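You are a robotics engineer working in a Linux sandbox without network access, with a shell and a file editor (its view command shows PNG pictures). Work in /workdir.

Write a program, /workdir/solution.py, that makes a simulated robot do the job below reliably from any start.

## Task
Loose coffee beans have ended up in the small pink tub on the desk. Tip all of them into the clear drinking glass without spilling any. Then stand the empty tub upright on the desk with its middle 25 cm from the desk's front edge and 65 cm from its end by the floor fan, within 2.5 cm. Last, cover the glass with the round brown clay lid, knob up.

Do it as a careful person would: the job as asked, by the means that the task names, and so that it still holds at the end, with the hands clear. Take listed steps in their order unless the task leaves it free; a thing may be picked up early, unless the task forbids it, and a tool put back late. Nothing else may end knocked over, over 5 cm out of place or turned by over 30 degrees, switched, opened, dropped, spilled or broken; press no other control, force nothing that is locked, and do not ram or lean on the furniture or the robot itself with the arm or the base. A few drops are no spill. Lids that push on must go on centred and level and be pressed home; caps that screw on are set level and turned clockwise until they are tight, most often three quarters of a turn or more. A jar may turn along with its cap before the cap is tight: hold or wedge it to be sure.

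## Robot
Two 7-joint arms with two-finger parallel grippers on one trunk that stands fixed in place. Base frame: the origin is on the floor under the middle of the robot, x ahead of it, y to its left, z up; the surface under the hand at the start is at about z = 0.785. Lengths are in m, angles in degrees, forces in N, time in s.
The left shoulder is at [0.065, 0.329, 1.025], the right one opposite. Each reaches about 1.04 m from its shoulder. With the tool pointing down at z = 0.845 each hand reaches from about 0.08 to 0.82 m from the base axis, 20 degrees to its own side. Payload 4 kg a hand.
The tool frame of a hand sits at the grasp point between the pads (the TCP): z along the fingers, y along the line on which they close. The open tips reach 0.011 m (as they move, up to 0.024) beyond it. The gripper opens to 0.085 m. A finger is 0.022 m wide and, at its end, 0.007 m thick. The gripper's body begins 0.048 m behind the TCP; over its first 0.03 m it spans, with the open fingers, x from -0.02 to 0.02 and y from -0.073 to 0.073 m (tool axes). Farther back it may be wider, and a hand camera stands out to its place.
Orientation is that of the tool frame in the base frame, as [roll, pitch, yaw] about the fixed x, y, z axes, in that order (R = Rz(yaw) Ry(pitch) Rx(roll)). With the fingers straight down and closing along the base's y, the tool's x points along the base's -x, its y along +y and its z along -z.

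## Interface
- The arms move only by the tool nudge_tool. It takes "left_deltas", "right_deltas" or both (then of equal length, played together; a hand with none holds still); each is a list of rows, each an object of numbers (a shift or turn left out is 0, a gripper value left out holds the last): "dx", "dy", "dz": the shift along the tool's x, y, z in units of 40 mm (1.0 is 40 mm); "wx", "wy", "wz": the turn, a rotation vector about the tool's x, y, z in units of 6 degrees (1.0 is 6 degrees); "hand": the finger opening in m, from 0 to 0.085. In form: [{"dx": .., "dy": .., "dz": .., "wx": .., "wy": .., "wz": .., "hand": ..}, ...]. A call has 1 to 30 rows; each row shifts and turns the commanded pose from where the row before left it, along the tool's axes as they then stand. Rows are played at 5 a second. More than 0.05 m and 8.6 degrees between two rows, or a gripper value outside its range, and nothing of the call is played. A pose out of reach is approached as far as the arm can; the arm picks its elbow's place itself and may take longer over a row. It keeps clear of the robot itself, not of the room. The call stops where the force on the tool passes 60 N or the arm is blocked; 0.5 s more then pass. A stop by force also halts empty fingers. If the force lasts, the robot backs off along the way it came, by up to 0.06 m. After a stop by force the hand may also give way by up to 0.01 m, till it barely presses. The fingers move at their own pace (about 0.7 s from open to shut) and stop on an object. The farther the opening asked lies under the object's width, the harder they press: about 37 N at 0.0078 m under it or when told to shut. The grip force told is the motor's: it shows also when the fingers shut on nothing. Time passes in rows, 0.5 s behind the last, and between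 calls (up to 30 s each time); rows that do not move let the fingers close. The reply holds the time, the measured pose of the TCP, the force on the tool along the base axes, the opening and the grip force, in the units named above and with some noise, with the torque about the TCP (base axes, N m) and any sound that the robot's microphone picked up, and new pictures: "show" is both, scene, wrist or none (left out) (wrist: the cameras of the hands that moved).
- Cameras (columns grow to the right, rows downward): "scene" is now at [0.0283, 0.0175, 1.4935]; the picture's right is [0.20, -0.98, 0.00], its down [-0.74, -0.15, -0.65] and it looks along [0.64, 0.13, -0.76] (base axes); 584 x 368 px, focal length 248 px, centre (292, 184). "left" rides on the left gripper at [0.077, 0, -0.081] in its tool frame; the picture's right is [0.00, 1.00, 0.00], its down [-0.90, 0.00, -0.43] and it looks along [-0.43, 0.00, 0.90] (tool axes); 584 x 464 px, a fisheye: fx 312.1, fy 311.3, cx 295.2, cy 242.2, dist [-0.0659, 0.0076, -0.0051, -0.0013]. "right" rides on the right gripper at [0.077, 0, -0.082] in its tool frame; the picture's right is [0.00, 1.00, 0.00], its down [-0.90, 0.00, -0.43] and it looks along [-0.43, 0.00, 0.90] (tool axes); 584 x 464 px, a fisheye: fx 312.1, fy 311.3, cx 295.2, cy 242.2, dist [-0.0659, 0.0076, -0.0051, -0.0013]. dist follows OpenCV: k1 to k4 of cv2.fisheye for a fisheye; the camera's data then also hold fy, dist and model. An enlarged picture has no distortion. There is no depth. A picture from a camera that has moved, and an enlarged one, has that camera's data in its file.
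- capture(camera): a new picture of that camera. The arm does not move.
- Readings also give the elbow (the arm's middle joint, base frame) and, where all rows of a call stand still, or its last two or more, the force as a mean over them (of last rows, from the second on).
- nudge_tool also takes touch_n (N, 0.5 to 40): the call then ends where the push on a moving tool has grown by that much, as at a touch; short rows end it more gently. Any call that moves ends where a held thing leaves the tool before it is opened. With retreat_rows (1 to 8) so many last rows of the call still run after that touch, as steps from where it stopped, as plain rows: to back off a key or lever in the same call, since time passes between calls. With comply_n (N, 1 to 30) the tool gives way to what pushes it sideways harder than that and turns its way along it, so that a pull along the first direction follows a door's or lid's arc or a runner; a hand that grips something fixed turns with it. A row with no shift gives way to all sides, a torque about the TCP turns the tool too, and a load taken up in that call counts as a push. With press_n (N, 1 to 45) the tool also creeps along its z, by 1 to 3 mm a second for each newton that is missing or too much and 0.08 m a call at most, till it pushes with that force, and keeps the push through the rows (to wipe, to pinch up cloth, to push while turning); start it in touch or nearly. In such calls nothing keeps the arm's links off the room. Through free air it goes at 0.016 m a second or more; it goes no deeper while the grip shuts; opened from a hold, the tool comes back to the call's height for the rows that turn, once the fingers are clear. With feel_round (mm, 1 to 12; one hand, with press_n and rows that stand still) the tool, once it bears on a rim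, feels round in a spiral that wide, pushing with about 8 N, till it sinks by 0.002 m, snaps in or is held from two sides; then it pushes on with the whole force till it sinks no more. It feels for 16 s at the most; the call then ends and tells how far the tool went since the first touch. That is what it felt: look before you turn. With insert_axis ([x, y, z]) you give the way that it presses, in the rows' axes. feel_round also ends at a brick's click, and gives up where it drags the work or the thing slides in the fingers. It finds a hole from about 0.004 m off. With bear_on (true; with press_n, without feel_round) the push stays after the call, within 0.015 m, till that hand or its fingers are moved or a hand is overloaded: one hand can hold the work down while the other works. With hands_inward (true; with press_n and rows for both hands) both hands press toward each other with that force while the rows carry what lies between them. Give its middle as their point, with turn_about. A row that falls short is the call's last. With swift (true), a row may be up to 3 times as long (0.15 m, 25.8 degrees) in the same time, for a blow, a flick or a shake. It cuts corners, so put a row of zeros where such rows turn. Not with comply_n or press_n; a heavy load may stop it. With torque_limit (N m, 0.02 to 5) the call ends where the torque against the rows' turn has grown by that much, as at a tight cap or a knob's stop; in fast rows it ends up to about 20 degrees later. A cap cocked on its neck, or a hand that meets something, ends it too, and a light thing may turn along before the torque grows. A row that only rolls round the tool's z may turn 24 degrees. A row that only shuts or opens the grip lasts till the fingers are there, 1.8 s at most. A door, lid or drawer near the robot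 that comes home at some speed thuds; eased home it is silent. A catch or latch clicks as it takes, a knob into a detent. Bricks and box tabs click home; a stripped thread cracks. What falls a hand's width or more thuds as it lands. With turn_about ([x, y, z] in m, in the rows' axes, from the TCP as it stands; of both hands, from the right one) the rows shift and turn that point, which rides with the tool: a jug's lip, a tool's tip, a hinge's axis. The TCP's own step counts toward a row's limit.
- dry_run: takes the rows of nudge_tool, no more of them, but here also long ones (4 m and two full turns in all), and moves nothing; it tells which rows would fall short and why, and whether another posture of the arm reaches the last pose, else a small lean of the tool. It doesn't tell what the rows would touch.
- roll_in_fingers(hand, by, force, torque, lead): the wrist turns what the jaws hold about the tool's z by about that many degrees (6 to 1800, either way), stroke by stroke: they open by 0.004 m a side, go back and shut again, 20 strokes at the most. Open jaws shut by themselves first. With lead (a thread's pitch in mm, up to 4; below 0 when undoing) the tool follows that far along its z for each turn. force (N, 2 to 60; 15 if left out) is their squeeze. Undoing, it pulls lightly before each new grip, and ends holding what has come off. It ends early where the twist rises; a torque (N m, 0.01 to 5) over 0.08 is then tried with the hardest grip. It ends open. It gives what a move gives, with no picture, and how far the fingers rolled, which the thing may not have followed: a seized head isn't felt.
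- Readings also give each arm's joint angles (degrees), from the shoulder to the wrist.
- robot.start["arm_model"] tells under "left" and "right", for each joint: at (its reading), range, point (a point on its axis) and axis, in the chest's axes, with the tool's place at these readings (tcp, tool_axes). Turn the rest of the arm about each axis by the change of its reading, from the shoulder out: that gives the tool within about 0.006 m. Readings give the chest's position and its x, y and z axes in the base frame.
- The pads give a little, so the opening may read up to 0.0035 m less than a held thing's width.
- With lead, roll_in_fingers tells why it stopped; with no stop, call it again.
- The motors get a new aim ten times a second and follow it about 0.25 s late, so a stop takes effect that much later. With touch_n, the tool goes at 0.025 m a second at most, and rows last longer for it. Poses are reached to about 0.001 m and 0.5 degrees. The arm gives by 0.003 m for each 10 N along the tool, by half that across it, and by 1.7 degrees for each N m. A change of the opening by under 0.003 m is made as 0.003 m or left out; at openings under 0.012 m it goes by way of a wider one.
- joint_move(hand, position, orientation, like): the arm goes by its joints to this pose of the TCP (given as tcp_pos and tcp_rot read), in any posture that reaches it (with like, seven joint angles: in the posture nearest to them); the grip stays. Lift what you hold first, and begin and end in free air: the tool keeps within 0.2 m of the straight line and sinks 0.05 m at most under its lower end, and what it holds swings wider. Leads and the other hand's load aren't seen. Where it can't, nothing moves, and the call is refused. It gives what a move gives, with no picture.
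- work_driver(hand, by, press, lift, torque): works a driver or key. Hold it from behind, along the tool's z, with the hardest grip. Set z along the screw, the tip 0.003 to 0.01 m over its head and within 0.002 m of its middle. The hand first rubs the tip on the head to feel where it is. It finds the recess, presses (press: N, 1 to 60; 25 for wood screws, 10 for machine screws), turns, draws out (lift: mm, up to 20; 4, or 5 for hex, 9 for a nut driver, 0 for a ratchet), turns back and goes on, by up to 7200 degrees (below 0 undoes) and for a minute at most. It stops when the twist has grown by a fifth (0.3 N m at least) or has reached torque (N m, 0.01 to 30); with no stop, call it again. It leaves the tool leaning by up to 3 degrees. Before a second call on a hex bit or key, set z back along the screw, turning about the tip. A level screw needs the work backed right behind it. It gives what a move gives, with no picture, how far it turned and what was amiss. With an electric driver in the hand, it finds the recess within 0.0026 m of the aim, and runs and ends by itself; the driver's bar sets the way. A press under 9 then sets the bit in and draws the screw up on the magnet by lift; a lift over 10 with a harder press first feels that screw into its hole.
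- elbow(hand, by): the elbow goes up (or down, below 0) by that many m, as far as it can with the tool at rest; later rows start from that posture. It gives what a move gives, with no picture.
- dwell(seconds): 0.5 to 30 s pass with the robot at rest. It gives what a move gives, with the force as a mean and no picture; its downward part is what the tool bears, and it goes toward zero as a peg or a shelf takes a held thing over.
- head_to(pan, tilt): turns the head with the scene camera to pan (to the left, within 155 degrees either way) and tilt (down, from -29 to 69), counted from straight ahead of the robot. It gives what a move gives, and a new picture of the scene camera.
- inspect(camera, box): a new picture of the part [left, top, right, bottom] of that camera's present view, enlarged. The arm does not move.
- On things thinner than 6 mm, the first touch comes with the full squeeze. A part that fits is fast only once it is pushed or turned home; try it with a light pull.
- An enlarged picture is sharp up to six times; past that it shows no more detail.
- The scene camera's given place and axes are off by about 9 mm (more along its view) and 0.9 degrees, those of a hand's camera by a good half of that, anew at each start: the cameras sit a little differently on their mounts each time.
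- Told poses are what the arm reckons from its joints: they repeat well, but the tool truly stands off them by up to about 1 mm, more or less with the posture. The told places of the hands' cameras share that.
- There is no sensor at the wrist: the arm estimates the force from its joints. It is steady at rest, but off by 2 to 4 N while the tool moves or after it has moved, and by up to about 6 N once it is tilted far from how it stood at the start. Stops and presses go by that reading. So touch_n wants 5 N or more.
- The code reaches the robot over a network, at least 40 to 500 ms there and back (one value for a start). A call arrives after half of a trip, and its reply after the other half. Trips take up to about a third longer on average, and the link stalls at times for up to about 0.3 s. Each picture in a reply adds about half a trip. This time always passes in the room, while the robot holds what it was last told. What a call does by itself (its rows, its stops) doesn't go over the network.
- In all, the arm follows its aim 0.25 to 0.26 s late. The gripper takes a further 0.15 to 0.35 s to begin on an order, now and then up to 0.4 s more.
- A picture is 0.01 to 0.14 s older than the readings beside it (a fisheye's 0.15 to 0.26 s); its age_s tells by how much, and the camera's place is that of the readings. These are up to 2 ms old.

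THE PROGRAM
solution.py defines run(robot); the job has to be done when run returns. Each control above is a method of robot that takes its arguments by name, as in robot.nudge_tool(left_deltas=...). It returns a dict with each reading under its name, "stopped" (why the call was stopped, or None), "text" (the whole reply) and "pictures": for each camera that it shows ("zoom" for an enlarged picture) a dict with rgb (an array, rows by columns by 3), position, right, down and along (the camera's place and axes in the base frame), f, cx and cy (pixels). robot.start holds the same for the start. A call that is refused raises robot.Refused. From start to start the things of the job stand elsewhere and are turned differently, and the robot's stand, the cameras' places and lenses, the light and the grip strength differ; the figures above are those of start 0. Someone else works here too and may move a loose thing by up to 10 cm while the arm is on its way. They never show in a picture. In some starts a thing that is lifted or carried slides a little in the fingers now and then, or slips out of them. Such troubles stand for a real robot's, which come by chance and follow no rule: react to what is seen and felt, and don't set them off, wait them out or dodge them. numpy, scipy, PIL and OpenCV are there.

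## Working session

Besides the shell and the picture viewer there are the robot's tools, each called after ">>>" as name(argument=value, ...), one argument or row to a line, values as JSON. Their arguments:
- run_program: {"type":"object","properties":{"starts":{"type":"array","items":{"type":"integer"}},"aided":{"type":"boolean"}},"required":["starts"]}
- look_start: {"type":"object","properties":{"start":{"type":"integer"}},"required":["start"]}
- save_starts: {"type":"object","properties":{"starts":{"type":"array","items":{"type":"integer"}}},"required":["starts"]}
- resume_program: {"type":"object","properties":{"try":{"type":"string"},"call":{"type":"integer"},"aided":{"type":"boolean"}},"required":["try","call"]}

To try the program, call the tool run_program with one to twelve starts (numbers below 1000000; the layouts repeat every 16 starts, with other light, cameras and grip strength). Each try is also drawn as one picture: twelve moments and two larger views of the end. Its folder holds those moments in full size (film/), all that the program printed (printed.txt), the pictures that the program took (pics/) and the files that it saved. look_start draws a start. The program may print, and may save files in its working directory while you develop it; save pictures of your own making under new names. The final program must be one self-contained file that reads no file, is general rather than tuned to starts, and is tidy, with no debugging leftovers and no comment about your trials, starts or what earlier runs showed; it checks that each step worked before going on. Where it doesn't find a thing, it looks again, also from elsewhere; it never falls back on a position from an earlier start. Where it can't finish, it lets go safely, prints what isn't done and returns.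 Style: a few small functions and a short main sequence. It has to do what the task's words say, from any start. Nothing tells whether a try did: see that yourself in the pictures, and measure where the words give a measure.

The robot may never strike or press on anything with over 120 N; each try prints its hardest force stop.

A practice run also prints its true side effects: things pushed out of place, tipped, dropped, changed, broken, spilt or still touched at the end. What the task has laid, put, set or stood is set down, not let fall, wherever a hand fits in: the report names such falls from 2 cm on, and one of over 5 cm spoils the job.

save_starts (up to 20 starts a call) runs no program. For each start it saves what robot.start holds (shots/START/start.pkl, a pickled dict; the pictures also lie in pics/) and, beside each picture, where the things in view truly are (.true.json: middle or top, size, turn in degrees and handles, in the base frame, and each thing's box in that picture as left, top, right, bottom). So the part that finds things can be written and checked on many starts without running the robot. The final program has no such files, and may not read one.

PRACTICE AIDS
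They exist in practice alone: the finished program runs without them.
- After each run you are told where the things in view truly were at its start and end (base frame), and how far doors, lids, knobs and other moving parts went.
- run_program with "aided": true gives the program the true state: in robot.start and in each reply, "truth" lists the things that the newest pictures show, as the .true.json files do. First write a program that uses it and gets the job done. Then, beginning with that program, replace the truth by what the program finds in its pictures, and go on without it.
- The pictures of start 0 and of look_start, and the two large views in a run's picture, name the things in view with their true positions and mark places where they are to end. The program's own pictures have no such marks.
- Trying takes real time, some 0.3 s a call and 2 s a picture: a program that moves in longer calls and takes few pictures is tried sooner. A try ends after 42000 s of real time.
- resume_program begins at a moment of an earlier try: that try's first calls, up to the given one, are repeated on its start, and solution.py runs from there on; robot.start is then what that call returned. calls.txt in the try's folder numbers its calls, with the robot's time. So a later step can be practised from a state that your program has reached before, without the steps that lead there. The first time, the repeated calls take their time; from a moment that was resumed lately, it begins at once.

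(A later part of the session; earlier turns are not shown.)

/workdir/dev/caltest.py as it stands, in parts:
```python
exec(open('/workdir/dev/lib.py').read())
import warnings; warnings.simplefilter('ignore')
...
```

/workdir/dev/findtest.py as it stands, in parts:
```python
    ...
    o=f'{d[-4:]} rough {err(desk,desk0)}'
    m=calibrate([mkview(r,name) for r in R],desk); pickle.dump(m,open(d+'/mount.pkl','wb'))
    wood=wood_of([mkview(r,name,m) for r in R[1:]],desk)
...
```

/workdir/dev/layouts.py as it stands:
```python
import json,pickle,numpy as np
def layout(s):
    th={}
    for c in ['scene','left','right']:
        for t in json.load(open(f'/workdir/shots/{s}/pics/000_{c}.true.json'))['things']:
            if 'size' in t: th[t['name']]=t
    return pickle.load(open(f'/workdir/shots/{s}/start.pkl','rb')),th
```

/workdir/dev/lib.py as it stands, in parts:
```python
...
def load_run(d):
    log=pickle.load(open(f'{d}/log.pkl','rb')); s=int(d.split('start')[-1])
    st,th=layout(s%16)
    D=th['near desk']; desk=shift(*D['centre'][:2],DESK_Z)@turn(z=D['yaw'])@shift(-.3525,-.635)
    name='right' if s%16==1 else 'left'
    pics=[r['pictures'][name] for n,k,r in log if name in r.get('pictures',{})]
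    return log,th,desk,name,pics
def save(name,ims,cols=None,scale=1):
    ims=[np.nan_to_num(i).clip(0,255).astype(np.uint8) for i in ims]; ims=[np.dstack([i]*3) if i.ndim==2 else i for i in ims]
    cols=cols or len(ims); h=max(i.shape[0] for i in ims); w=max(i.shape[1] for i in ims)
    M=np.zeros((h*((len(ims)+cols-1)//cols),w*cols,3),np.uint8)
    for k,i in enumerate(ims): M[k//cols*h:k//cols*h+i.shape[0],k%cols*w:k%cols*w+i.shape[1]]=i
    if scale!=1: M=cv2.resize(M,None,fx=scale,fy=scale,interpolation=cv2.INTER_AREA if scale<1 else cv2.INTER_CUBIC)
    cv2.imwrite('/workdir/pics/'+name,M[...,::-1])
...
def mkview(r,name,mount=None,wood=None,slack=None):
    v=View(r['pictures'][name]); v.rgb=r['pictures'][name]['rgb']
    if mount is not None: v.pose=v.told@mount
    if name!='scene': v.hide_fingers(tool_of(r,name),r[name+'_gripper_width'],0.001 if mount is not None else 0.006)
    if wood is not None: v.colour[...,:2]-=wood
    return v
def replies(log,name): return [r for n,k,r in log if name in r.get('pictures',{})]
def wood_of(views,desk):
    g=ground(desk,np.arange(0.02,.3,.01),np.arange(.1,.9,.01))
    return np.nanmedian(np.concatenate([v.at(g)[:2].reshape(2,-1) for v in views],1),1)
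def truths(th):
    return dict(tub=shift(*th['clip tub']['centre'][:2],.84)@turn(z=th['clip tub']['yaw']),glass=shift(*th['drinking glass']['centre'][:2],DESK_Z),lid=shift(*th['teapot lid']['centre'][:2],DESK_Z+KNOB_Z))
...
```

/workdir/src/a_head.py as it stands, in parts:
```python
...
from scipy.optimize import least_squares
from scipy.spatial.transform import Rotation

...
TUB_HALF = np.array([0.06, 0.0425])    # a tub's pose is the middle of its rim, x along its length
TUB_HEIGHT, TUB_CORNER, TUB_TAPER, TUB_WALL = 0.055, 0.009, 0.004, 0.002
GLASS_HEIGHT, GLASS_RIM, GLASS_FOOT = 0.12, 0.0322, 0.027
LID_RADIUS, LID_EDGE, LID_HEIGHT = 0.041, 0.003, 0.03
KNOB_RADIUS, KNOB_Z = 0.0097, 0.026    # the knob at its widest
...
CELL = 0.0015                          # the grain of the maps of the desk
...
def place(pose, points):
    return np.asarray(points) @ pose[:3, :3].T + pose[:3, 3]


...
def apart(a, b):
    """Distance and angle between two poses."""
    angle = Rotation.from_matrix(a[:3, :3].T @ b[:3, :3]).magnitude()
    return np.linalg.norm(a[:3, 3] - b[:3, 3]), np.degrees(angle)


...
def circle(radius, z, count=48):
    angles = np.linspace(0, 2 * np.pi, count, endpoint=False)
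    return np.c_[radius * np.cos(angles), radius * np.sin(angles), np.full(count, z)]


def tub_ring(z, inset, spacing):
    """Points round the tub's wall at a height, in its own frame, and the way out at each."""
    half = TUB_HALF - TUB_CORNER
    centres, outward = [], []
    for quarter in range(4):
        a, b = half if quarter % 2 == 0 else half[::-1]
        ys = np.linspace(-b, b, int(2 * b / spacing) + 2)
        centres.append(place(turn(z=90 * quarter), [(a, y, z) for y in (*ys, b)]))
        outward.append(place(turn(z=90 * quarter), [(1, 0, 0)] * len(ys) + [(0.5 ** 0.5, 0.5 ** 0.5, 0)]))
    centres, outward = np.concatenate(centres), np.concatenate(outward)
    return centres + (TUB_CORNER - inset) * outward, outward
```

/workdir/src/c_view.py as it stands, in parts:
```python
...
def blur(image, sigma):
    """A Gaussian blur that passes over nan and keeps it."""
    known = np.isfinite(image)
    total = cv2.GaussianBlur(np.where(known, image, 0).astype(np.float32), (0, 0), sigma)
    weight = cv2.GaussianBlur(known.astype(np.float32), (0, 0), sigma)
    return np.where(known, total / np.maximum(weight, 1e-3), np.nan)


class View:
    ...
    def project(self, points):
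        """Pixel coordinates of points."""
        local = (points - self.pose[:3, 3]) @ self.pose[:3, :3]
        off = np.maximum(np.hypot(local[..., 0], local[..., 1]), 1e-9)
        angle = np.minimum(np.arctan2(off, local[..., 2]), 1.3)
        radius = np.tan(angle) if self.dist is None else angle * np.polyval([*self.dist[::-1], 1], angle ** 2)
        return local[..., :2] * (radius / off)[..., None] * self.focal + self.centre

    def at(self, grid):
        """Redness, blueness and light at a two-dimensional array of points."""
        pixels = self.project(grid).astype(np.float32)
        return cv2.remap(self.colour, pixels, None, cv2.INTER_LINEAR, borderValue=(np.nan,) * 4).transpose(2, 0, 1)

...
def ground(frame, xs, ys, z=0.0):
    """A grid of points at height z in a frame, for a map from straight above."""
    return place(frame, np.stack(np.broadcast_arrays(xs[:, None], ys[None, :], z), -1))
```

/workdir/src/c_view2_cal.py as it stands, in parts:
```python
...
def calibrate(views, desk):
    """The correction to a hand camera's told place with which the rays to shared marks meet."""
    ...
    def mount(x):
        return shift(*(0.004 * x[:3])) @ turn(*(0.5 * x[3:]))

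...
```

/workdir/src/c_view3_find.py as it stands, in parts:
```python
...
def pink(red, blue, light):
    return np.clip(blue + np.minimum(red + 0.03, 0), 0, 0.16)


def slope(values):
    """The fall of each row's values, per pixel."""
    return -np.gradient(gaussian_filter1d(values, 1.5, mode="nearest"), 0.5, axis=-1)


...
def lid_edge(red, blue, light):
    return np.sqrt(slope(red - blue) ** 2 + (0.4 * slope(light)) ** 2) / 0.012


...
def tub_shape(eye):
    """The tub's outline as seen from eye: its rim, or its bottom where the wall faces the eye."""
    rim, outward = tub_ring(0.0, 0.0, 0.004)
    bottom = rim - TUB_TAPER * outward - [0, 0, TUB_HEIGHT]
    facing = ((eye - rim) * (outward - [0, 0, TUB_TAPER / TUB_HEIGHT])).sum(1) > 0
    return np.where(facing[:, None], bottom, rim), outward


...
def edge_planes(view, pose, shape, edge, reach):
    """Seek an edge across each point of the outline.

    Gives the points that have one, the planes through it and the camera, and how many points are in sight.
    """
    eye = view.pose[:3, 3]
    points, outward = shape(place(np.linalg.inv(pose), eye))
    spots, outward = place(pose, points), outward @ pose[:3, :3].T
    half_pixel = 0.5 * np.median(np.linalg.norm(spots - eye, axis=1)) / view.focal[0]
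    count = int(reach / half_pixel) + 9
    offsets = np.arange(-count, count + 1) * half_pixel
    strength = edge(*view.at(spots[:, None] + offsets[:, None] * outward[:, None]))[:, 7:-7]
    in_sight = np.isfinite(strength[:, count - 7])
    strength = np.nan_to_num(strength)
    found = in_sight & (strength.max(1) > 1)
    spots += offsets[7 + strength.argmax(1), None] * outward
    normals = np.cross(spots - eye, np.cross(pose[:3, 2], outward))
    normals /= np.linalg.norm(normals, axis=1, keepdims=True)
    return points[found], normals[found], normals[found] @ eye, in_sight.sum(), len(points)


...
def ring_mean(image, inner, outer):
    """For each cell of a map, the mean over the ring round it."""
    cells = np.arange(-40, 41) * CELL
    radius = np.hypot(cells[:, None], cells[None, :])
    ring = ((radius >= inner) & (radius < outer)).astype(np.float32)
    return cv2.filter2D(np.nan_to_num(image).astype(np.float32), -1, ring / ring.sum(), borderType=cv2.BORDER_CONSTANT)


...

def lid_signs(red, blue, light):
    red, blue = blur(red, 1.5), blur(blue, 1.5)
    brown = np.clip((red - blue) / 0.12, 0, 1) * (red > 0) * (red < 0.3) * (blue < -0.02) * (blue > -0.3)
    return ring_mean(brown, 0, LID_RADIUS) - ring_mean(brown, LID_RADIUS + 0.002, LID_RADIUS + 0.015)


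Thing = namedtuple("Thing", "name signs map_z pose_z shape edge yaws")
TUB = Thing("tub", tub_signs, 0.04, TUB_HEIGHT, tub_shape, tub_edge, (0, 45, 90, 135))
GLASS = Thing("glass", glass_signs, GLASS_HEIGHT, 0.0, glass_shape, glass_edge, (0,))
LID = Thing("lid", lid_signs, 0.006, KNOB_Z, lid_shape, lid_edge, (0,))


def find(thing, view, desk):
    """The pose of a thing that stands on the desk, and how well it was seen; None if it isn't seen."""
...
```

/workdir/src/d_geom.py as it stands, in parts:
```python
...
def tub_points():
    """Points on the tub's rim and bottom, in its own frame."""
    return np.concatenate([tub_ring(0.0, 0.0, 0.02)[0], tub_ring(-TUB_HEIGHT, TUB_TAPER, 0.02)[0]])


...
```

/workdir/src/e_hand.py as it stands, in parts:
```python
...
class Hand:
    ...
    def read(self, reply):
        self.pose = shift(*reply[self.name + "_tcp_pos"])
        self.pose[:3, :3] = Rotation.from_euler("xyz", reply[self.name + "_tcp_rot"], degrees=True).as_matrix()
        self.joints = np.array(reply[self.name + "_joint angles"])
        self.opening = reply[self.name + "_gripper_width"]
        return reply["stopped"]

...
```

```bash
cd /workdir; cat > dev/crop.py <<'E'
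exec(open('/workdir/dev/lib.py').read())
import warnings; warnings.simplefilter('ignore')
rows=[]
for d,ks in [('runs/009_start0',(3,4)),('runs/008_start17',(0,2)),('runs/008_start18',(0,)),('runs/008_start19',(0,)),('runs/008_start22',(0,)),('runs/008_start23',(2,)),('runs/008_start25',(0,))]:
    log,th,desk0,name,pics=load_run(d); R=replies(log,name); T=truths(th)
    m=calibrate([mkview(r,name) for r in R[:4]],desk0); pickle.dump(m,open(d+'/mount.pkl','wb'))
    wood=wood_of([mkview(r,name,m) for r in R[1:4]],desk0)
    for k in ks:
        v=mkview(R[1+k],name,m,wood); a=np.arange(-.06,.06,.0007)
        g=ground(T['lid'],-a,-a,.0015-KNOB_Z); red,blue,light=v.at(g)
        rgb=cv2.remap(v.rgb,v.project(g).astype(np.float32),None,cv2.INTER_LINEAR)*1.8
        rows.append([rgb,128+red*700,128+blue*700,128+(red-blue)*500,128+(light-np.nanmedian(light))*300])
save('crop.png',[r[i] for i in range(5) for r in rows],len(rows))
E
python3 dev/crop.py
```

```text
(no output)
```

View /workdir/pics/crop.png

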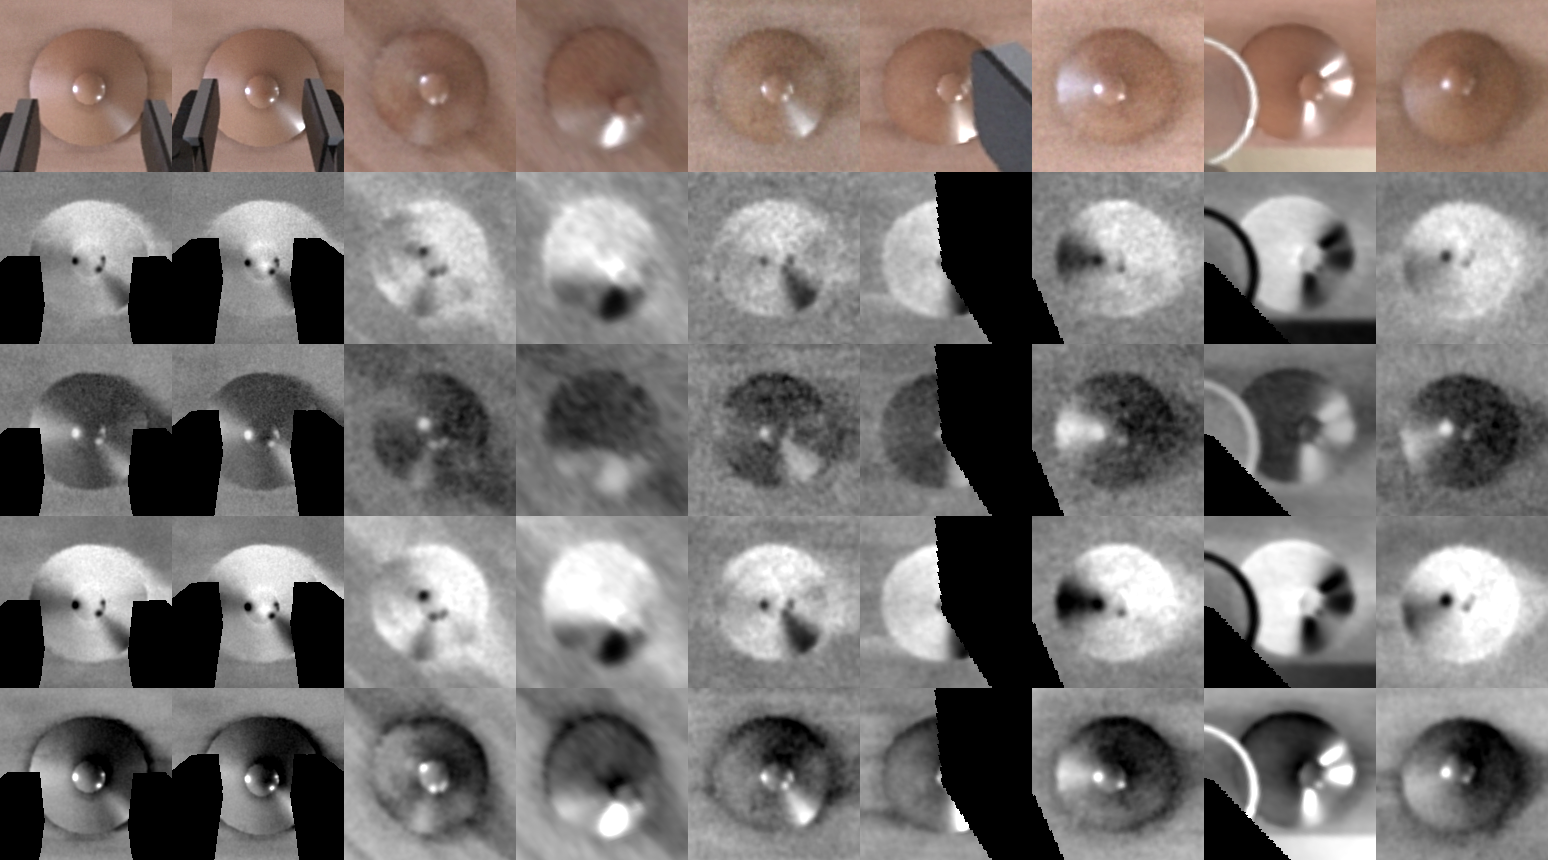

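```bash
cd /workdir; python3 - <<'E'
s=open('/workdir/src/c_view3_find.py').read()
old=s[s.index('    strength = edge(*view.at(spots[:, None]'):s.index('    normals = np.cross(spots - eye')]
new='''    along = np.cross(pose[:3, 2], outward)
    across = spots[:, None] + offsets[:, None] * outward[:, None]
    colour = np.mean([view.at(across + aside * along[:, None]) for aside in np.linspace(-0.002, 0.002, 5)], 0)
    strength = edge(*colour)[:, 7:-7]
    in_sight = np.isfinite(strength[:, count - 7])
    strength, offsets = np.nan_to_num(strength), offsets[7:-7]
    found = in_sight & (strength.max(1) > 1)
    spots += offsets[(strength * np.cos(offsets / offsets[-1])).argmax(1), None] * outward
'''
s=s.replace(old,new).replace("normals = np.cross(spots - eye, np.cross(pose[:3, 2], outward))","normals = np.cross(spots - eye, along)")
s=s.replace("return np.sqrt(slope(red - blue) ** 2 + (0.4 * slope(light)) ** 2) / 0.012","return np.abs(slope(red - blue)) / 0.01")
open('/workdir/src/c_view3_find.py','w').write(s)
E
cat >> dev/lib.py <<'E'
def overlay(v,ptsets,scale=4,margin=15,gain=1.6,img=None):
    P=[v.project(p) for p in ptsets]; A=np.concatenate(P); lo=np.maximum(A.min(0).astype(int)-margin,0); hi=np.minimum(A.max(0).astype(int)+margin,v.rgb.shape[1::-1])
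    src=v.rgb*gain if img is None else np.dstack([np.nan_to_num(img)]*3)
    im=cv2.resize(src[lo[1]:hi[1],lo[0]:hi[0]].clip(0,255).astype(np.uint8),None,fx=scale,fy=scale,interpolation=cv2.INTER_CUBIC)
    for p,c in zip(P,[(0,255,0),(255,255,0),(0,255,255),(255,0,0)]):
        for q in (p-lo+.5)*scale-.5: cv2.circle(im,tuple(q.round().astype(int).tolist()),1,c,-1)
    return im
E
cat > /tmp/t.py <<'E'
exec(open('/workdir/dev/lib.py').read())
import warnings; warnings.simplefilter('ignore')
d='runs/009_start0'
log,th,desk0,name,pics=load_run(d); R=replies(log,name); T=truths(th)
m=calibrate([mkview(r,name) for r in R],desk0); print(calibrate.info[0]*[4,4,4,.5,.5,.5],len(calibrate.info[1])); pickle.dump(m,open(d+'/mount.pkl','wb'))
wood=wood_of([mkview(r,name,m) for r in R[1:4]],desk0)
ims=[];ims2=[]
for r in R[7:10]:
    v=mkview(r,name,m,wood)
    pts=[place(T['tub'],tub_ring(0,0,.004)[0]),place(T['tub'],tub_ring(-TUB_HEIGHT,TUB_TAPER,.004)[0])]
    ims.append(overlay(v,pts,scale=2.3)); ims2.append(overlay(v,pts,scale=2.3,img=pink(*v.colour.transpose(2,0,1))*1200+30))
save('crop.png',ims+ims2,3)
E
python3 /tmp/t.py
```

```text
[-1.36651183 -1.59290817  6.95089971 -0.2124519  -0.61696221  0.34204742] 363
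```

View /workdir/pics/crop.png

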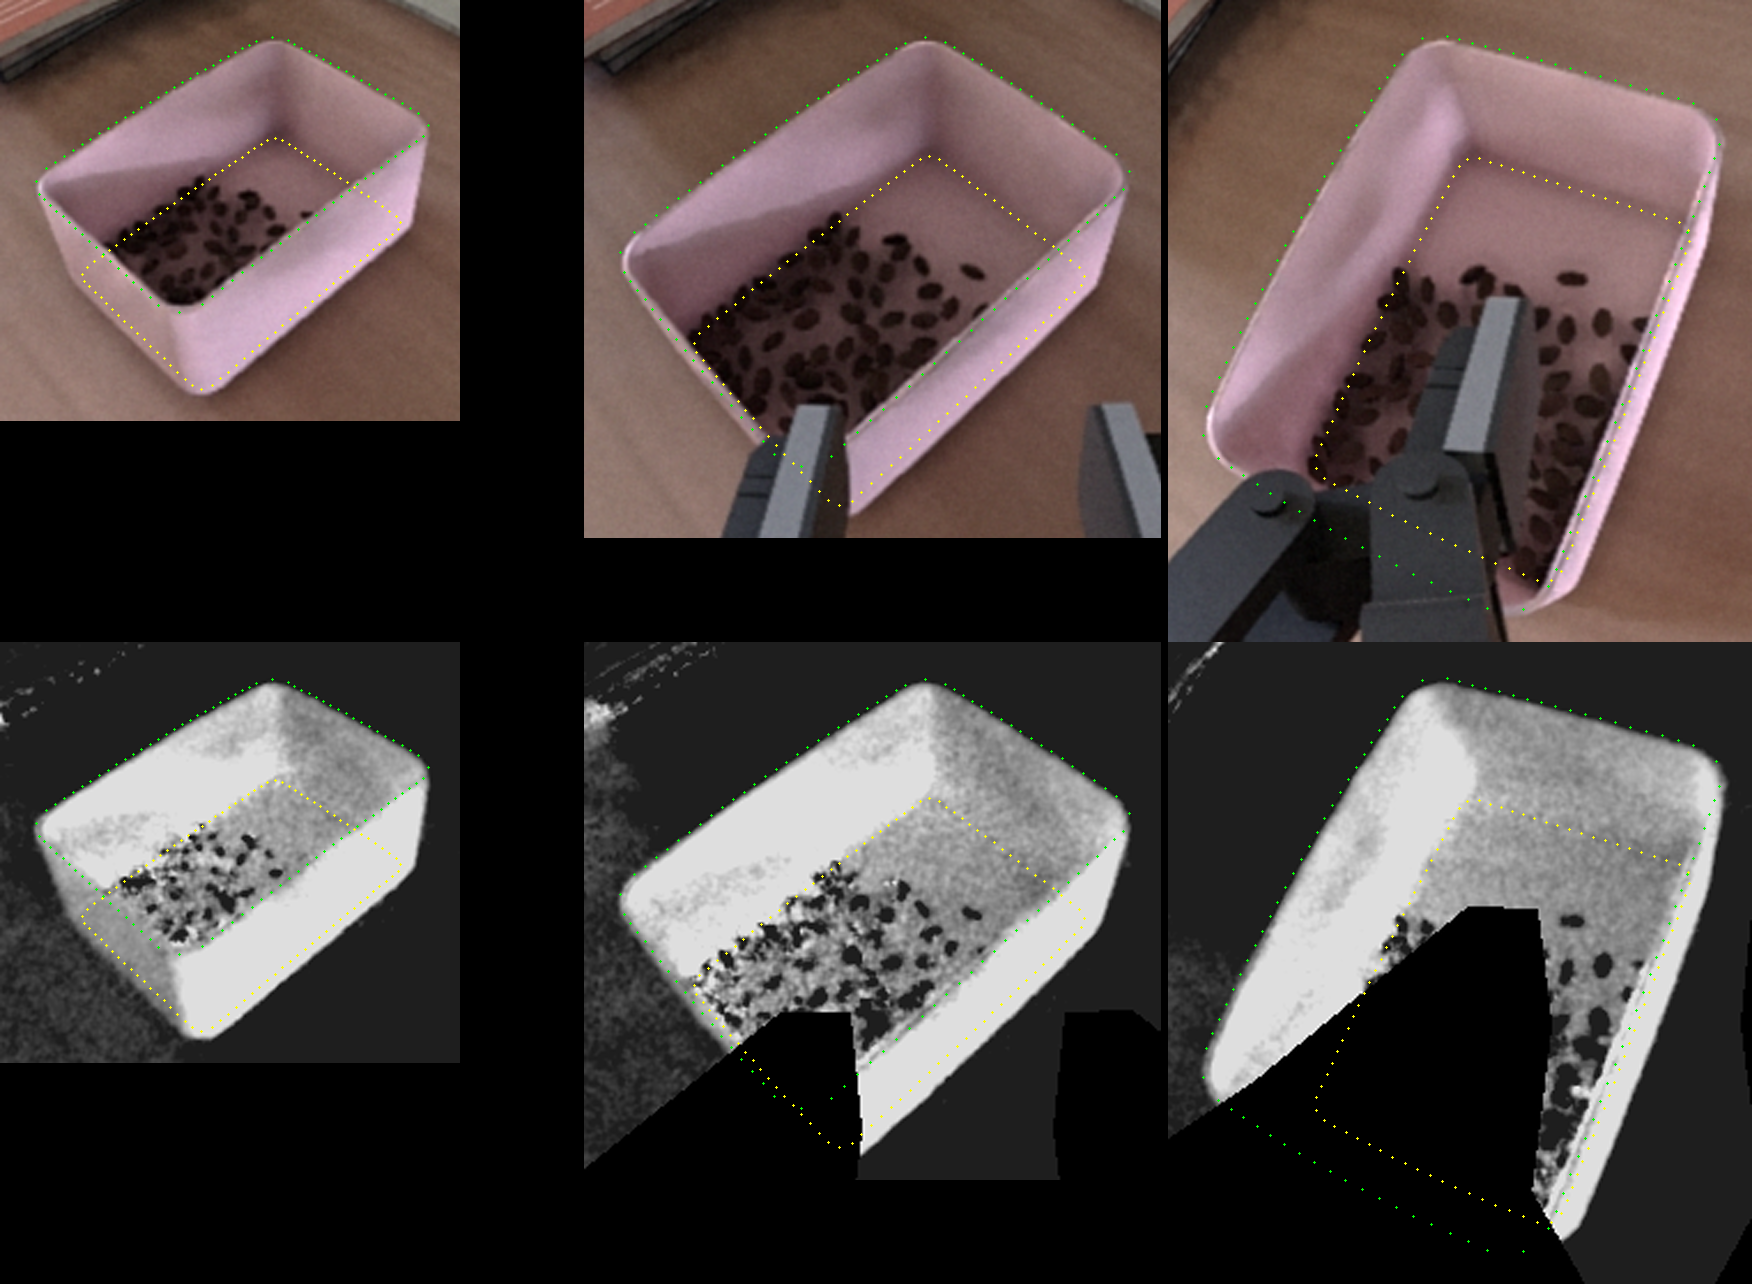

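```bash
cd /workdir; python3 - <<'E'
import re
def sub(f,a,b):
    s=open('/workdir/src/'+f).read(); assert a in s,(f,a); open('/workdir/src/'+f,'w').write(s.replace(a,b))
sub('a_head.py','TUB_HEIGHT, TUB_CORNER, TUB_TAPER, TUB_WALL = 0.055, 0.009, 0.004, 0.002','TUB_HEIGHT, TUB_CORNER, TUB_WALL = 0.055, 0.01, 0.002')
sub('a_head.py','def tub_ring(z, inset, spacing):','def tub_ring(z, spacing):')
sub('a_head.py','(TUB_CORNER - inset) * outward','TUB_CORNER * outward')
sub('c_view3_find.py','''    rim, outward = tub_ring(0.0, 0.0, 0.004)
    bottom = rim - TUB_TAPER * outward - [0, 0, TUB_HEIGHT]
    facing = ((eye - rim) * (outward - [0, 0, TUB_TAPER / TUB_HEIGHT])).sum(1) > 0
    return np.where(facing[:, None], bottom, rim), outward''','''    points, outward = tub_ring(0.0, 0.004)
    points[((eye - points) * outward).sum(1) > 0, 2] = -TUB_HEIGHT
    return points, outward''')
sub('d_geom.py','tub_ring(0.0, 0.0, 0.02)[0], tub_ring(-TUB_HEIGHT, TUB_TAPER, 0.02)[0]','tub_ring(z, 0.02)[0] for z in (0.0, -TUB_HEIGHT)')
E
python3 dev/findtest.py 'runs/008*'
```

```text
rt16 rough [-7.   2.5  0. ] fine [ 0.6 -0.2  0. ] 0.88 0.40 lamp [0.374 0.717] 7805
   tub [0.8,-0.6,0.5](0.88,1.0) [0.9,-1.1,1.0](0.78,0.81) [0.9,-2.3,-0.1](0.68,1.0)   glass [-1.0,-1.8](0.4,0.71) - [-0.5,-1.9](1.29,1.0)   lid -(0.72,0.46)W[(0.58,0.5)] -W[(0.61,0.38),(0.54,0.46)] [-1.0,-2.0](0.57,0.92)W[(0.57,0.46)] 3s
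rt17 rough [  8.2 -14.6   1. ] fine [1.7 2.4 0.1] 0.68 0.53 lamp [0.383 0.717] 6457
   tub [0.3,0.5,0.1](0.8,0.92)W[(0.8,0.43)] [-0.1,1.0,0.9](0.79,0.75) [0.4,0.3,-0.1](0.8,0.87)   glass [-0.9,1.0](0.91,1.0) [-0.5,1.0](1.09,0.96) [-0.3,0.6](1.2,0.98)   lid -W[(0.54,0.5)] -W[(0.52,0.54),(0.51,0.36)] -(0.58,0.33)W[(0.59,0.4)] 3s
rt18 rough [-7.  17.5  0. ] fine [4.  4.3 0.2] 0.81 0.40 lamp [0.371 0.72 ] 7787
   tub [0.4,3.0,0.2](0.84,0.91) [-0.2,3.8,0.8](0.72,0.8) [-0.3,3.4,0.2](0.7,0.91)   glass - -W[(0.28,0.44)] [-1.1,2.2](1.24,1.0)   lid [-0.3,1.1](0.6,0.73)W[(0.57,0.6)] [486.4,914.1]W[(0.6,0.56),(0.55,0.54)] -W[(0.64,0.4),(0.55,0.52)] 3s
rt19 rough [-12.   12.5   0. ] fine [2.  3.7 0.1] 0.86 0.40 lamp [0.374 0.724] 7865
   tub [1.5,7.8,0.3](0.91,0.77) [0.9,5.0,0.7](0.5,1.0)W[(0.5,0.64)] [1.6,5.1,0.3](0.67,0.95)   glass [-2.3,5.2](0.7,0.71) - [-0.3,4.9](1.19,0.96)   lid -W[(0.57,0.35)] [514.3,99.7]W[(0.61,0.48),(0.57,0.63)] [0.0,5.8](0.66,0.79)W[(0.59,0.44)] 2s
rt20 rough [-7.   2.5  0. ] fine [ 4.5 -0.4  0.3] 0.89 0.39 lamp [0.374 0.718] 7662
   tub [2.2,1.6,0.6](0.91,0.67)W[(0.91,0.43)] [3.5,0.6,-0.1](0.84,0.7)W[(0.84,0.37)] [1.9,-1.2,0.1](0.61,0.86)   glass [-0.5,-0.8](0.91,1.0) -(0.48,1.0) [-0.0,-2.7](1.2,1.0)   lid -W[(0.58,0.42),(0.5,0.5)] [0.3,-1.4](0.73,0.84)W[(0.6,0.4)] -W[(0.57,0.35),(0.52,0.44)] 2s
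rt21 rough [-7.6 -1.7  0. ] fine [ 0.8  1.5 -0. ] 0.81 0.43 lamp [0.374 0.718] 7510
   tub [1.6,-2.1,-0.1](0.91,0.68) [1.0,-1.5,0.1](0.65,0.73)W[(0.65,0.54)] [1.2,-0.2,0.0](0.62,0.86)W[(0.62,0.36)]   glass - - [1.0,-0.0](0.97,1.0)   lid [0.2,-0.5](0.64,0.9)W[(0.58,0.42)] -W[(0.62,0.44),(0.52,0.42)] [0.0,-0.1](0.66,0.85)W[(0.58,0.54)] 2s
rt22 rough [-7.   2.5  0. ] fine [ 3.1 -2.6  0.2] 0.80 0.44 lamp [0.379 0.725] 7306
   tub [4.3,3.5,0.6](0.77,0.64) [4.1,2.2,0.3](0.64,0.64) [4.6,-1.1,1.2](0.84,0.77)   glass [-5.9,3.2](0.38,0.56) -W[(0.29,0.38)] [-1.8,1.0](1.25,0.96)   lid -(0.6,0.31)W[(0.57,0.54)] [586.5,-331.8]W[(0.59,0.46),(0.55,0.58)] -(0.6,0.27)W[(0.61,0.54)] 2s
rt23 rough [12.   0.5  1. ] fine [ 5.5 -2.   0.1] 0.84 0.44 lamp [0.381 0.722] 7847
   tub [7.0,1.2,0.8](0.79,0.97) [6.6,-0.5,-0.1](0.63,0.72) [7.5,-2.5,-0.1](0.75,1.0)   glass [2.0,-0.4](1.16,0.85) - [2.6,-1.6](0.84,1.0)   lid -W[(0.51,0.5)] -W[(0.6,0.44),(0.59,0.53)] -W[(0.55,0.36)] 2s
rt24 rough [ 3.  -7.5  0. ] fine [1.1 0.7 0. ] 0.83 0.46 lamp [0.374 0.721] 7448
   tub [0.6,-0.1,0.1](0.88,0.93)W[(0.88,0.42)] [0.8,-0.2,0.9](0.74,0.91)W[(0.74,0.53)] [1.1,-0.3,0.1](0.66,0.76)W[(0.66,0.46)]   glass -W[(0.33,0.35),(0.33,0.4)] - [-0.5,0.6](0.92,0.77)W[(0.31,0.46)]   lid [-0.8,0.2](0.62,0.9) [-1.3,-0.1](0.81,0.89)W[(0.59,0.44)] [-0.6,-1.2](0.65,0.85)W[(0.56,0.48)] 2s
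rt25 rough [-2.   2.5  0. ] fine [-0.9  1.6 -0.1] 0.79 0.46 lamp [0.374 0.721] 7515
   tub [0.4,0.1,0.3](0.86,0.93) [0.6,-1.0,-0.1](0.75,0.63) [1.1,-0.3,-0.5](0.76,0.8)   glass -W[(0.26,0.35)] -W[(0.23,0.35)] [-1.2,1.1](0.92,0.83)   lid -W[(0.56,0.42),(0.55,0.54)] [356.3,809.1]W[(0.6,0.59),(0.6,0.56)] [-1.9,-0.5](0.54,0.79)W[(0.57,0.44)] 2s
rt26 rough [-2.  17.5  0. ] fine [6.  4.7 0.3] 0.84 0.46 lamp [0.375 0.724] 7532
   tub [2.6,5.4,0.4](0.87,1.0) [3.6,5.8,0.4](0.75,0.68)W[(0.75,0.42)] [2.4,5.0,0.2](0.76,1.0)   glass - - [0.6,3.3](1.04,1.0)   lid [1.5,2.6](0.63,0.82)W[(0.57,0.38)] -W[(0.61,0.44),(0.6,0.44)] -W[(0.63,0.48),(0.57,0.44)] 2s
rt27 rough [-2.   7.5  0. ] fine [2.9 2.5 0.3] 0.86 0.42 lamp [0.373 0.721] 7745
   tub [0.1,3.3,0.8](0.91,0.68) [-1.4,2.8,0.2](0.85,0.61)W[(0.85,0.48)] [-0.9,2.5,0.7](0.7,0.7)   glass -W[(0.31,0.4)] -W[(0.29,0.35)] [-2.4,0.3](1.09,0.95)   lid [-0.9,-0.7](0.61,0.81)W[(0.57,0.52)] [498.0,914.8]W[(0.61,0.62),(0.52,0.5)] -W[(0.69,0.38),(0.57,0.35)] 2s
```

```bash
cd /workdir; cat > /tmp/t.py <<'E'
exec(open('/workdir/dev/lib.py').read())
import warnings; warnings.simplefilter('ignore')
ims=[]
for d,k in [('runs/008_start16',0),('runs/008_start17',0),('runs/008_start22',0),('runs/008_start25',1)]:
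    log,th,desk0,name,pics=load_run(d); R=replies(log,name); T=truths(th); m=pickle.load(open(d+'/mount.pkl','rb'))
    wood=wood_of([mkview(r,name,m) for r in R[1:4]],desk0)
    v=mkview(R[1+k],name,m,wood)
    xs, ys = np.arange(-0.05, 0.7, CELL), np.arange(-0.05, 1.3, CELL)
    g=ground(desk0,xs,ys,.006)[::-1,::-1]; c=v.at(g)
    rgb=cv2.remap(v.rgb,v.project(g).astype(np.float32),None,cv2.INTER_LINEAR)*1.6*np.isfinite(c[0])[...,None]
    ims+=[rgb,128+(c[0]-c[1])*500,lid_signs(*c)*300]
save('crop.png',ims,3,.6)
E
python3 /tmp/t.py
```

```text
(no output)
```

View /workdir/pics/crop.png

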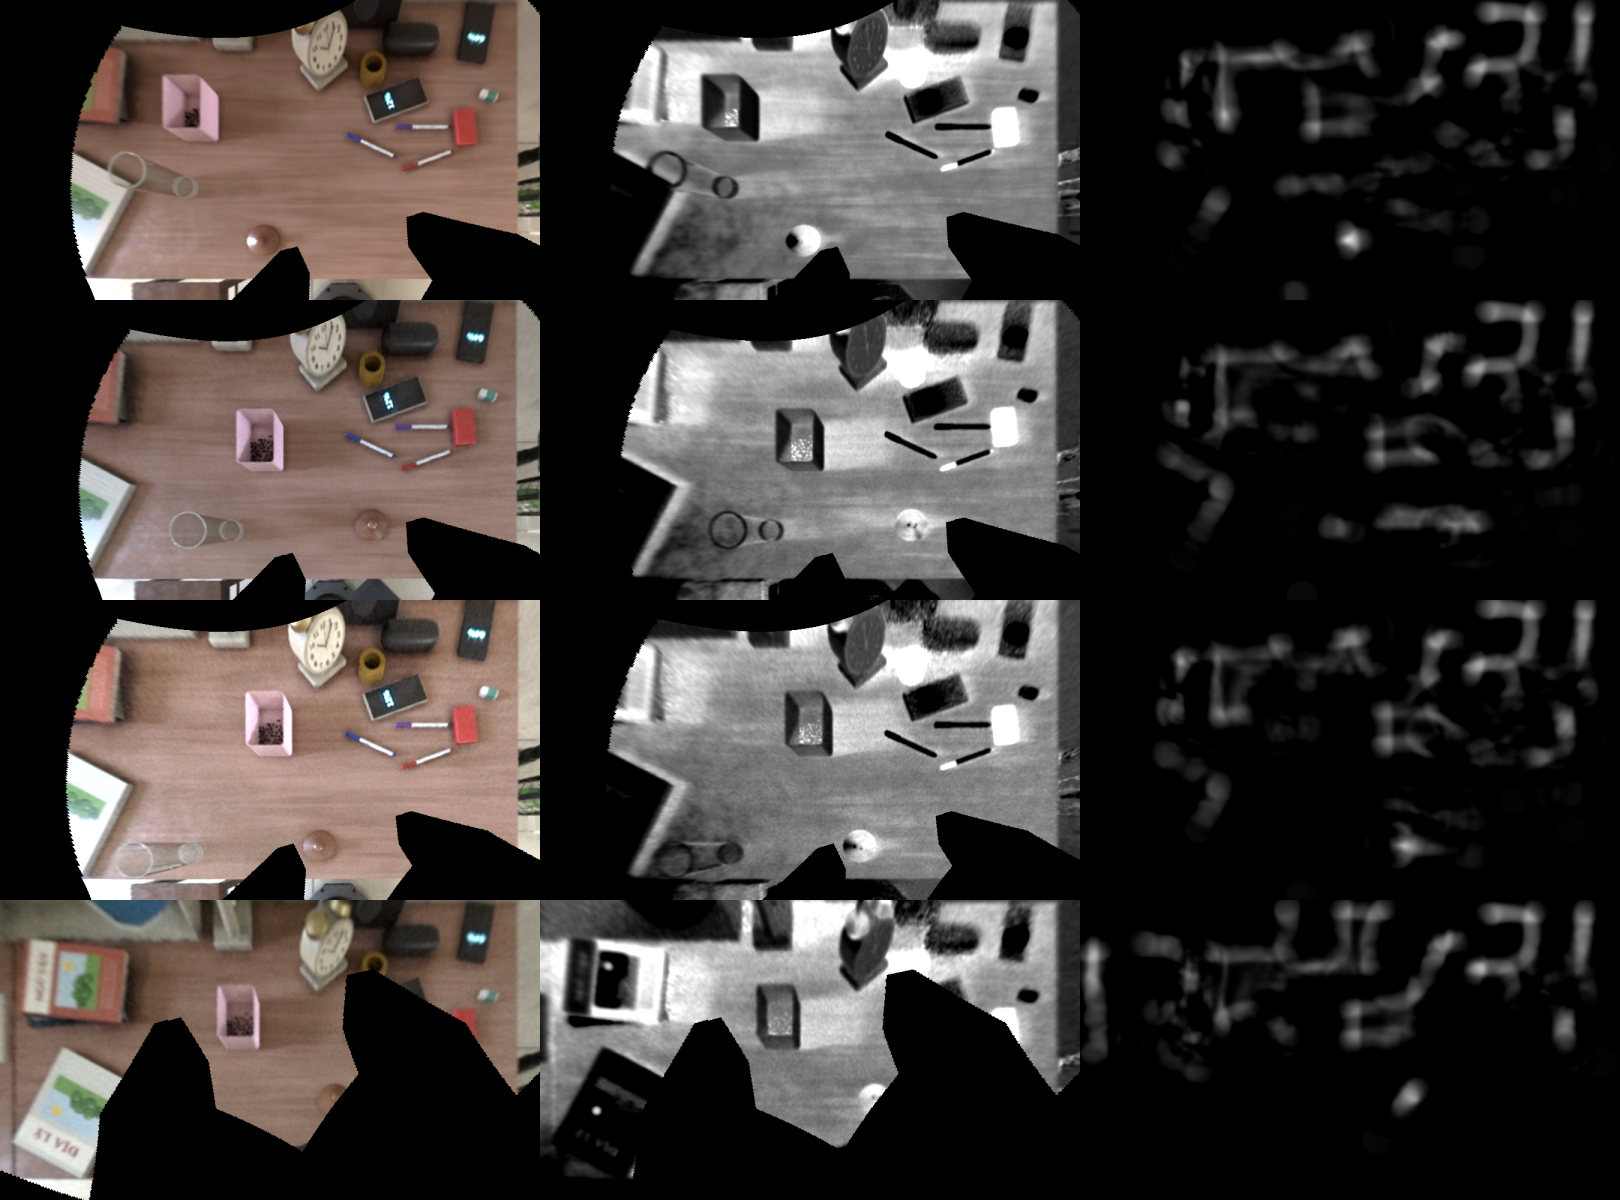

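```bash
cd /workdir; cat > dev/ed.py <<'E'
def sub(f,a,b):
    f='/workdir/src/'+f; s=open(f).read(); assert s.count(a)==1,(f,a,s.count(a)); open(f,'w').write(s.replace(a,b))
def between(f,a,b,new):
    f='/workdir/src/'+f; s=open(f).read(); i=s.index(a); j=s.index(b,i) if b else len(s); open(f,'w').write(s[:i]+new+s[j:])
E
python3 - <<'E'
exec(open('/workdir/dev/ed.py').read())
between('c_view3_find.py','def lid_signs','Thing = ','''def lid_signs(red, blue, light):
    """Votes for the middle of a disc of the lid's size that is browner than what lies round it."""
    down, across = np.nan_to_num(np.gradient(blur(red - blue, 1.5)))
    weight, way = np.tanh(np.hypot(down, across) / 0.008), np.arctan2(across, down)
    cells = np.arange(-40, 41) * CELL
    ring = np.abs(np.hypot(cells[:, None], cells[None, :]) - LID_RADIUS) < 0.002
    inward = np.arctan2(cells[None, :], cells[:, None])
    return np.mean([fftconvolve(weight * np.exp(1j * k * way), ring * np.exp(-1j * k * inward), "same").real
                    for k in (1, 2, 3, 4)], 0) / ring.sum()


''')
sub('a_head.py','from scipy.spatial','from scipy.signal import fftconvolve\nfrom scipy.spatial')
sub('c_view3_find.py','LID = Thing("lid", lid_signs, 0.006','LID = Thing("lid", lid_signs, 0.002')
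E
python3 dev/findtest.py 'runs/008*' | grep -o 'lid.*'
```

```text
lid [-0.9,-0.3](0.6,0.88)W[(0.66,0.46)] [548.7,-129.7]W[(0.42,0.62),(0.35,0.81)] [176.1,207.4](0.57,0.92)W[(0.9,1.0)] 3s
lid [317.6,337.1]W[(0.84,1.0),(0.61,0.4)] [12.4,-342.8]W[(0.66,0.44),(0.47,0.56)] [220.5,238.0]W[(0.96,0.88),(0.51,0.52)] 3s
lid [-0.3,1.3](0.5,0.75)W[(0.63,0.52)] [575.6,161.4]W[(0.44,0.67),(0.36,0.52)] [170.6,528.5]W[(0.92,1.0),(0.56,0.54)] 3s
lid [104.0,693.5]W[(0.65,0.83),(0.62,0.52)] [479.2,849.6]W[(0.44,0.62),(0.32,0.71)] [106.5,553.1]W[(0.95,0.71),(0.51,0.4)] 3s
lid [-83.1,230.4]W[(0.96,1.0),(0.65,0.54)] [0.4,-1.2](0.66,0.85)W[(0.41,0.58)] [-82.9,90.6](0.59,0.9)W[(0.86,1.0)] 3s
lid [0.1,-0.4](0.58,0.88)W[(0.64,0.6)] [363.1,452.9]W[(0.41,0.58),(0.37,0.5)] [-266.4,405.9]W[(0.73,1.0),(0.53,0.71)] 3s
lid [-0.7,1.8](0.53,0.79)W[(0.7,0.58)] [484.8,639.4]W[(0.48,0.62),(0.34,0.71)] [-34.3,332.3](0.5,0.75)W[(0.93,0.94)] 3s
lid [-10.1,206.1]W[(0.74,0.85),(0.67,0.42)] -W[(0.57,0.51),(0.45,0.54)] [-7.6,62.6]W[(0.52,0.46),(0.45,0.79)] 3s
lid [-0.7,0.4](0.63,0.88)W[(0.69,0.44)] [-1.2,-0.0](0.72,0.89)W[(0.52,0.58)] [-191.1,386.0](0.69,0.81)W[(0.93,0.98)] 3s
lid [-1.8,1.1](0.68,0.85)W[(0.65,0.46)] [334.3,-102.8](0.42,0.76)W[(0.45,0.71)] [-163.4,435.5]W[(0.95,1.0),(0.56,0.56)] 3s
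lid [1.4,2.6](0.53,0.82)W[(0.65,0.42)] [494.5,50.2]W[(0.51,0.77),(0.46,0.54)] [117.3,585.2]W[(0.86,1.0),(0.54,0.54)] 3s
lid [-0.9,-0.7](0.52,0.77)W[(0.65,0.56)] [587.3,158.3]W[(0.4,0.65),(0.39,0.92)] [84.0,523.1]W[(0.95,1.0),(0.48,0.5)] 3s
```

```bash
cd /workdir; python3 - <<'E'
exec(open('/workdir/dev/ed.py').read())
between('c_view3_find.py','def lid_signs','Thing = ','''def lid_signs(red, blue, light):
    """Votes for the middle of a disc of the lid's size that is browner than the wood round it."""
    down, across = np.nan_to_num(np.gradient(blur(red - blue, 1.5)))
    weight, way = np.tanh(np.hypot(down, across) / 0.008), np.arctan2(across, down)
    cells = np.arange(-40, 41) * CELL
    ring = np.abs(np.hypot(cells[:, None], cells[None, :]) - LID_RADIUS) < 0.002
    inward = np.arctan2(cells[None, :], cells[:, None])
    votes = np.mean([fftconvolve(weight * np.exp(1j * k * way), ring * np.exp(-1j * k * inward), "same").real
                     for k in (1, 2, 3, 4)], 0) / ring.sum()
    brown = np.clip(red - blue, -0.05, 0.25)
    lead = ring_mean(brown, 0.01, LID_RADIUS - 0.005) - ring_mean(brown, LID_RADIUS + 0.009, LID_RADIUS + 0.018)
    return votes * np.clip(lead / 0.1, 0, 1)


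''')
E
python3 dev/findtest.py 'runs/008*' | grep -o 'lid.*'
```

```text
lid [-0.9,-0.3](0.6,0.88)W[(0.51,0.48)] [549.1,-129.1]W[(0.35,0.56),(0.32,0.52)] [-1.2,-2.2](0.57,0.92)W[(0.37,0.6)] 3s
lid [-0.5,0.4](0.51,0.77)W[(0.5,0.4)] [264.0,-278.0]W[(0.63,0.56),(0.47,0.56)] [0.2,0.7](0.48,0.83)W[(0.39,0.5)] 4s
lid [-0.3,1.3](0.5,0.75)W[(0.57,0.6)] [576.1,161.7]W[(0.4,0.62),(0.36,0.52)] [0.1,4.1](0.42,0.9)W[(0.48,0.56)] 4s
lid -W[(0.5,0.52),(0.4,0.44)] [563.2,236.7]W[(0.38,0.56),(0.3,0.42)] [0.0,5.1](0.43,0.69)W[(0.41,0.5)] 4s
lid [0.2,-0.5](0.6,0.85)W[(0.53,0.52)] [0.4,-1.2](0.66,0.85)W[(0.35,0.48)] [0.4,-2.5](0.59,0.9)W[(0.47,0.67)] 4s
lid [0.1,-0.4](0.58,0.88)W[(0.57,0.46)] [362.9,452.9]W[(0.37,0.5),(0.32,0.6)] [0.5,-1.2](0.47,0.83)W[(0.51,0.69)] 3s
lid [-0.7,1.8](0.53,0.79)W[(0.59,0.54)] [571.4,20.7]W[(0.4,0.62),(0.3,0.52)] [0.4,-1.7](0.5,0.75)W[(0.46,0.62)] 3s
lid -W[(0.54,0.48)] -W[(0.57,0.51),(0.37,0.8)] -W[(0.4,0.46),(0.39,0.54)] 4s
lid [-0.7,0.4](0.63,0.88)W[(0.59,0.4)] [-1.2,-0.0](0.72,0.89)W[(0.52,0.58)] [-0.6,-1.2](0.69,0.81)W[(0.44,0.65)] 4s
lid [-1.8,1.1](0.68,0.85)W[(0.56,0.48)] [334.4,-102.7](0.42,0.76)W[(0.39,0.72)] [-2.0,-0.6](0.55,0.79)W[(0.52,0.67)] 3s
lid [1.4,2.6](0.53,0.82)W[(0.56,0.44)] [605.1,209.0]W[(0.48,0.77),(0.41,0.56)] [2.6,4.1](0.41,0.83)W[(0.45,0.54)] 3s
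lid [-0.9,-0.7](0.52,0.77)W[(0.51,0.46)] [588.2,159.2]W[(0.35,0.65),(0.33,0.5)] [-0.9,-0.5](0.42,0.85)W[(0.41,0.48)] 3s
```

```bash
cd /workdir; python3 - <<'E'
exec(open('/workdir/dev/ed.py').read())
between('c_view3_find.py','    brown = np.clip(red - blue, -0.05','Thing = ','''    red, blue = blur(red, 1.5), blur(blue, 1.5)
    odd = (np.abs(red - 0.07) > 0.2) | (np.abs(blue + 0.06) > 0.2)
    brown = np.clip(red - blue, -0.05, 0.25)
    lead = ring_mean(brown, 0.01, LID_RADIUS - 0.005) - ring_mean(brown, LID_RADIUS + 0.009, LID_RADIUS + 0.018)
    return votes * np.clip(lead / 0.1, 0, 1) * (1 - ring_mean(odd, 0, LID_RADIUS + 0.015)) ** 2


''')
E
cat > /tmp/t.py <<'E'
exec(open('/workdir/dev/lib.py').read())
import warnings; warnings.simplefilter('ignore')
for d in sorted(glob.glob('runs/008*')):
    log,th,desk0,name,pics=load_run(d); R=replies(log,name); T=truths(th); m=pickle.load(open(d+'/mount.pkl','rb'))
    wood=wood_of([mkview(r,name,m) for r in R[1:4]],desk0); o=d[-2:]
    for r in R[1:4]:
        v=mkview(r,name,m,wood); find(LID,v,desk0); o+=' |'
        for p,a,b,c in find.info:
            o+=f" {'OK' if apart(p,T['lid'])[0]<.01 else (np.linalg.inv(desk0)@p)[:2,3].round(2).tolist()} {a:.2f} {b:.2f} {c:.1f};"
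    print(o)
E
python3 /tmp/t.py
```

```text
16 | OK 0.53 0.88 1.0; [0.43, 0.94] 0.37 0.44 1.0; | [0.66, 0.57] 0.29 0.40 1.0; [0.39, 0.71] 0.26 0.33 1.0; | OK 0.56 0.89 0.8; [0.56, 1.26] 0.23 0.46 1.0;
17 | OK 0.52 0.77 1.0; [0.43, 0.94] 0.26 0.44 1.0; | [0.66, 0.59] 0.28 0.35 1.0; [0.61, 0.63] 0.26 0.38 1.0; | OK 0.47 0.85 1.0; [0.56, 1.27] 0.29 0.48 1.0;
18 | OK 0.51 0.73 1.0; [0.43, 0.95] 0.26 0.60 1.0; | [0.56, 1.28] 0.23 0.38 1.0; [0.58, 0.05] 0.21 0.40 1.0; | OK 0.42 0.92 1.0; [0.56, 1.27] 0.22 0.46 1.0;
19 | OK 0.38 1.00 0.6; [0.52, 0.95] 0.27 0.52 1.0; | [0.58, 0.05] 0.22 0.31 1.0; [0.62, 0.64] 0.21 0.31 1.0; | OK 0.43 0.69 1.0; [0.43, 0.95] 0.26 0.50 1.0;
20 | OK 0.60 0.88 1.0; [0.43, 0.95] 0.35 0.48 1.0; | OK 0.65 0.85 0.8; [0.6, 0.38] 0.24 0.53 0.7; | OK 0.59 0.90 1.0; [0.53, 0.93] 0.29 0.42 1.0;
21 | OK 0.58 0.90 1.0; [0.56, 0.92] 0.31 0.52 1.0; | [0.56, 0.92] 0.35 0.50 1.0; [0.66, 0.58] 0.28 0.54 1.0; | OK 0.45 0.83 1.0; [0.56, 1.26] 0.26 0.48 1.0;
22 | OK 0.53 0.79 1.0; [0.56, 1.06] 0.27 0.72 0.5; | [0.36, 0.53] 0.23 0.50 1.0; [0.59, 0.04] 0.21 0.52 1.0; | OK 0.49 0.77 1.0; [0.56, 1.27] 0.29 0.44 1.0;
23 | OK 0.35 0.83 0.6; [0.55, 0.95] 0.26 0.44 1.0; | [0.64, 0.63] 0.25 0.38 1.0; [0.57, 1.28] 0.25 0.35 1.0; | OK 0.30 0.80 0.9; [0.52, 0.54] 0.27 0.54 1.0;
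24 | OK 0.63 0.88 1.0; [0.55, 1.04] 0.24 0.64 0.8; | OK 0.71 0.89 0.8; [0.66, 0.57] 0.27 0.54 1.0; | OK 0.69 0.81 1.0; [0.56, 1.26] 0.23 0.50 1.0;
25 | OK 0.68 0.85 1.0; [0.42, 0.94] 0.27 0.42 1.0; | OK 0.42 0.80 0.5; [0.62, 0.63] 0.28 0.48 1.0; | OK 0.55 0.79 1.0; [0.56, 1.26] 0.21 0.38 1.0;
26 | OK 0.46 0.82 0.8; [0.43, 0.95] 0.27 0.48 1.0; | [0.61, 0.64] 0.23 0.27 1.0; [0.56, 1.28] 0.23 0.44 1.0; | OK 0.35 0.83 1.0; [0.61, 0.63] 0.24 0.45 0.6;
27 | OK 0.52 0.77 1.0; [0.43, 1.06] 0.24 0.50 0.7; | [0.62, 0.63] 0.31 0.54 1.0; [0.58, 0.05] 0.24 0.52 1.0; | OK 0.41 0.81 1.0; [0.55, 1.27] 0.23 0.40 1.0;
```

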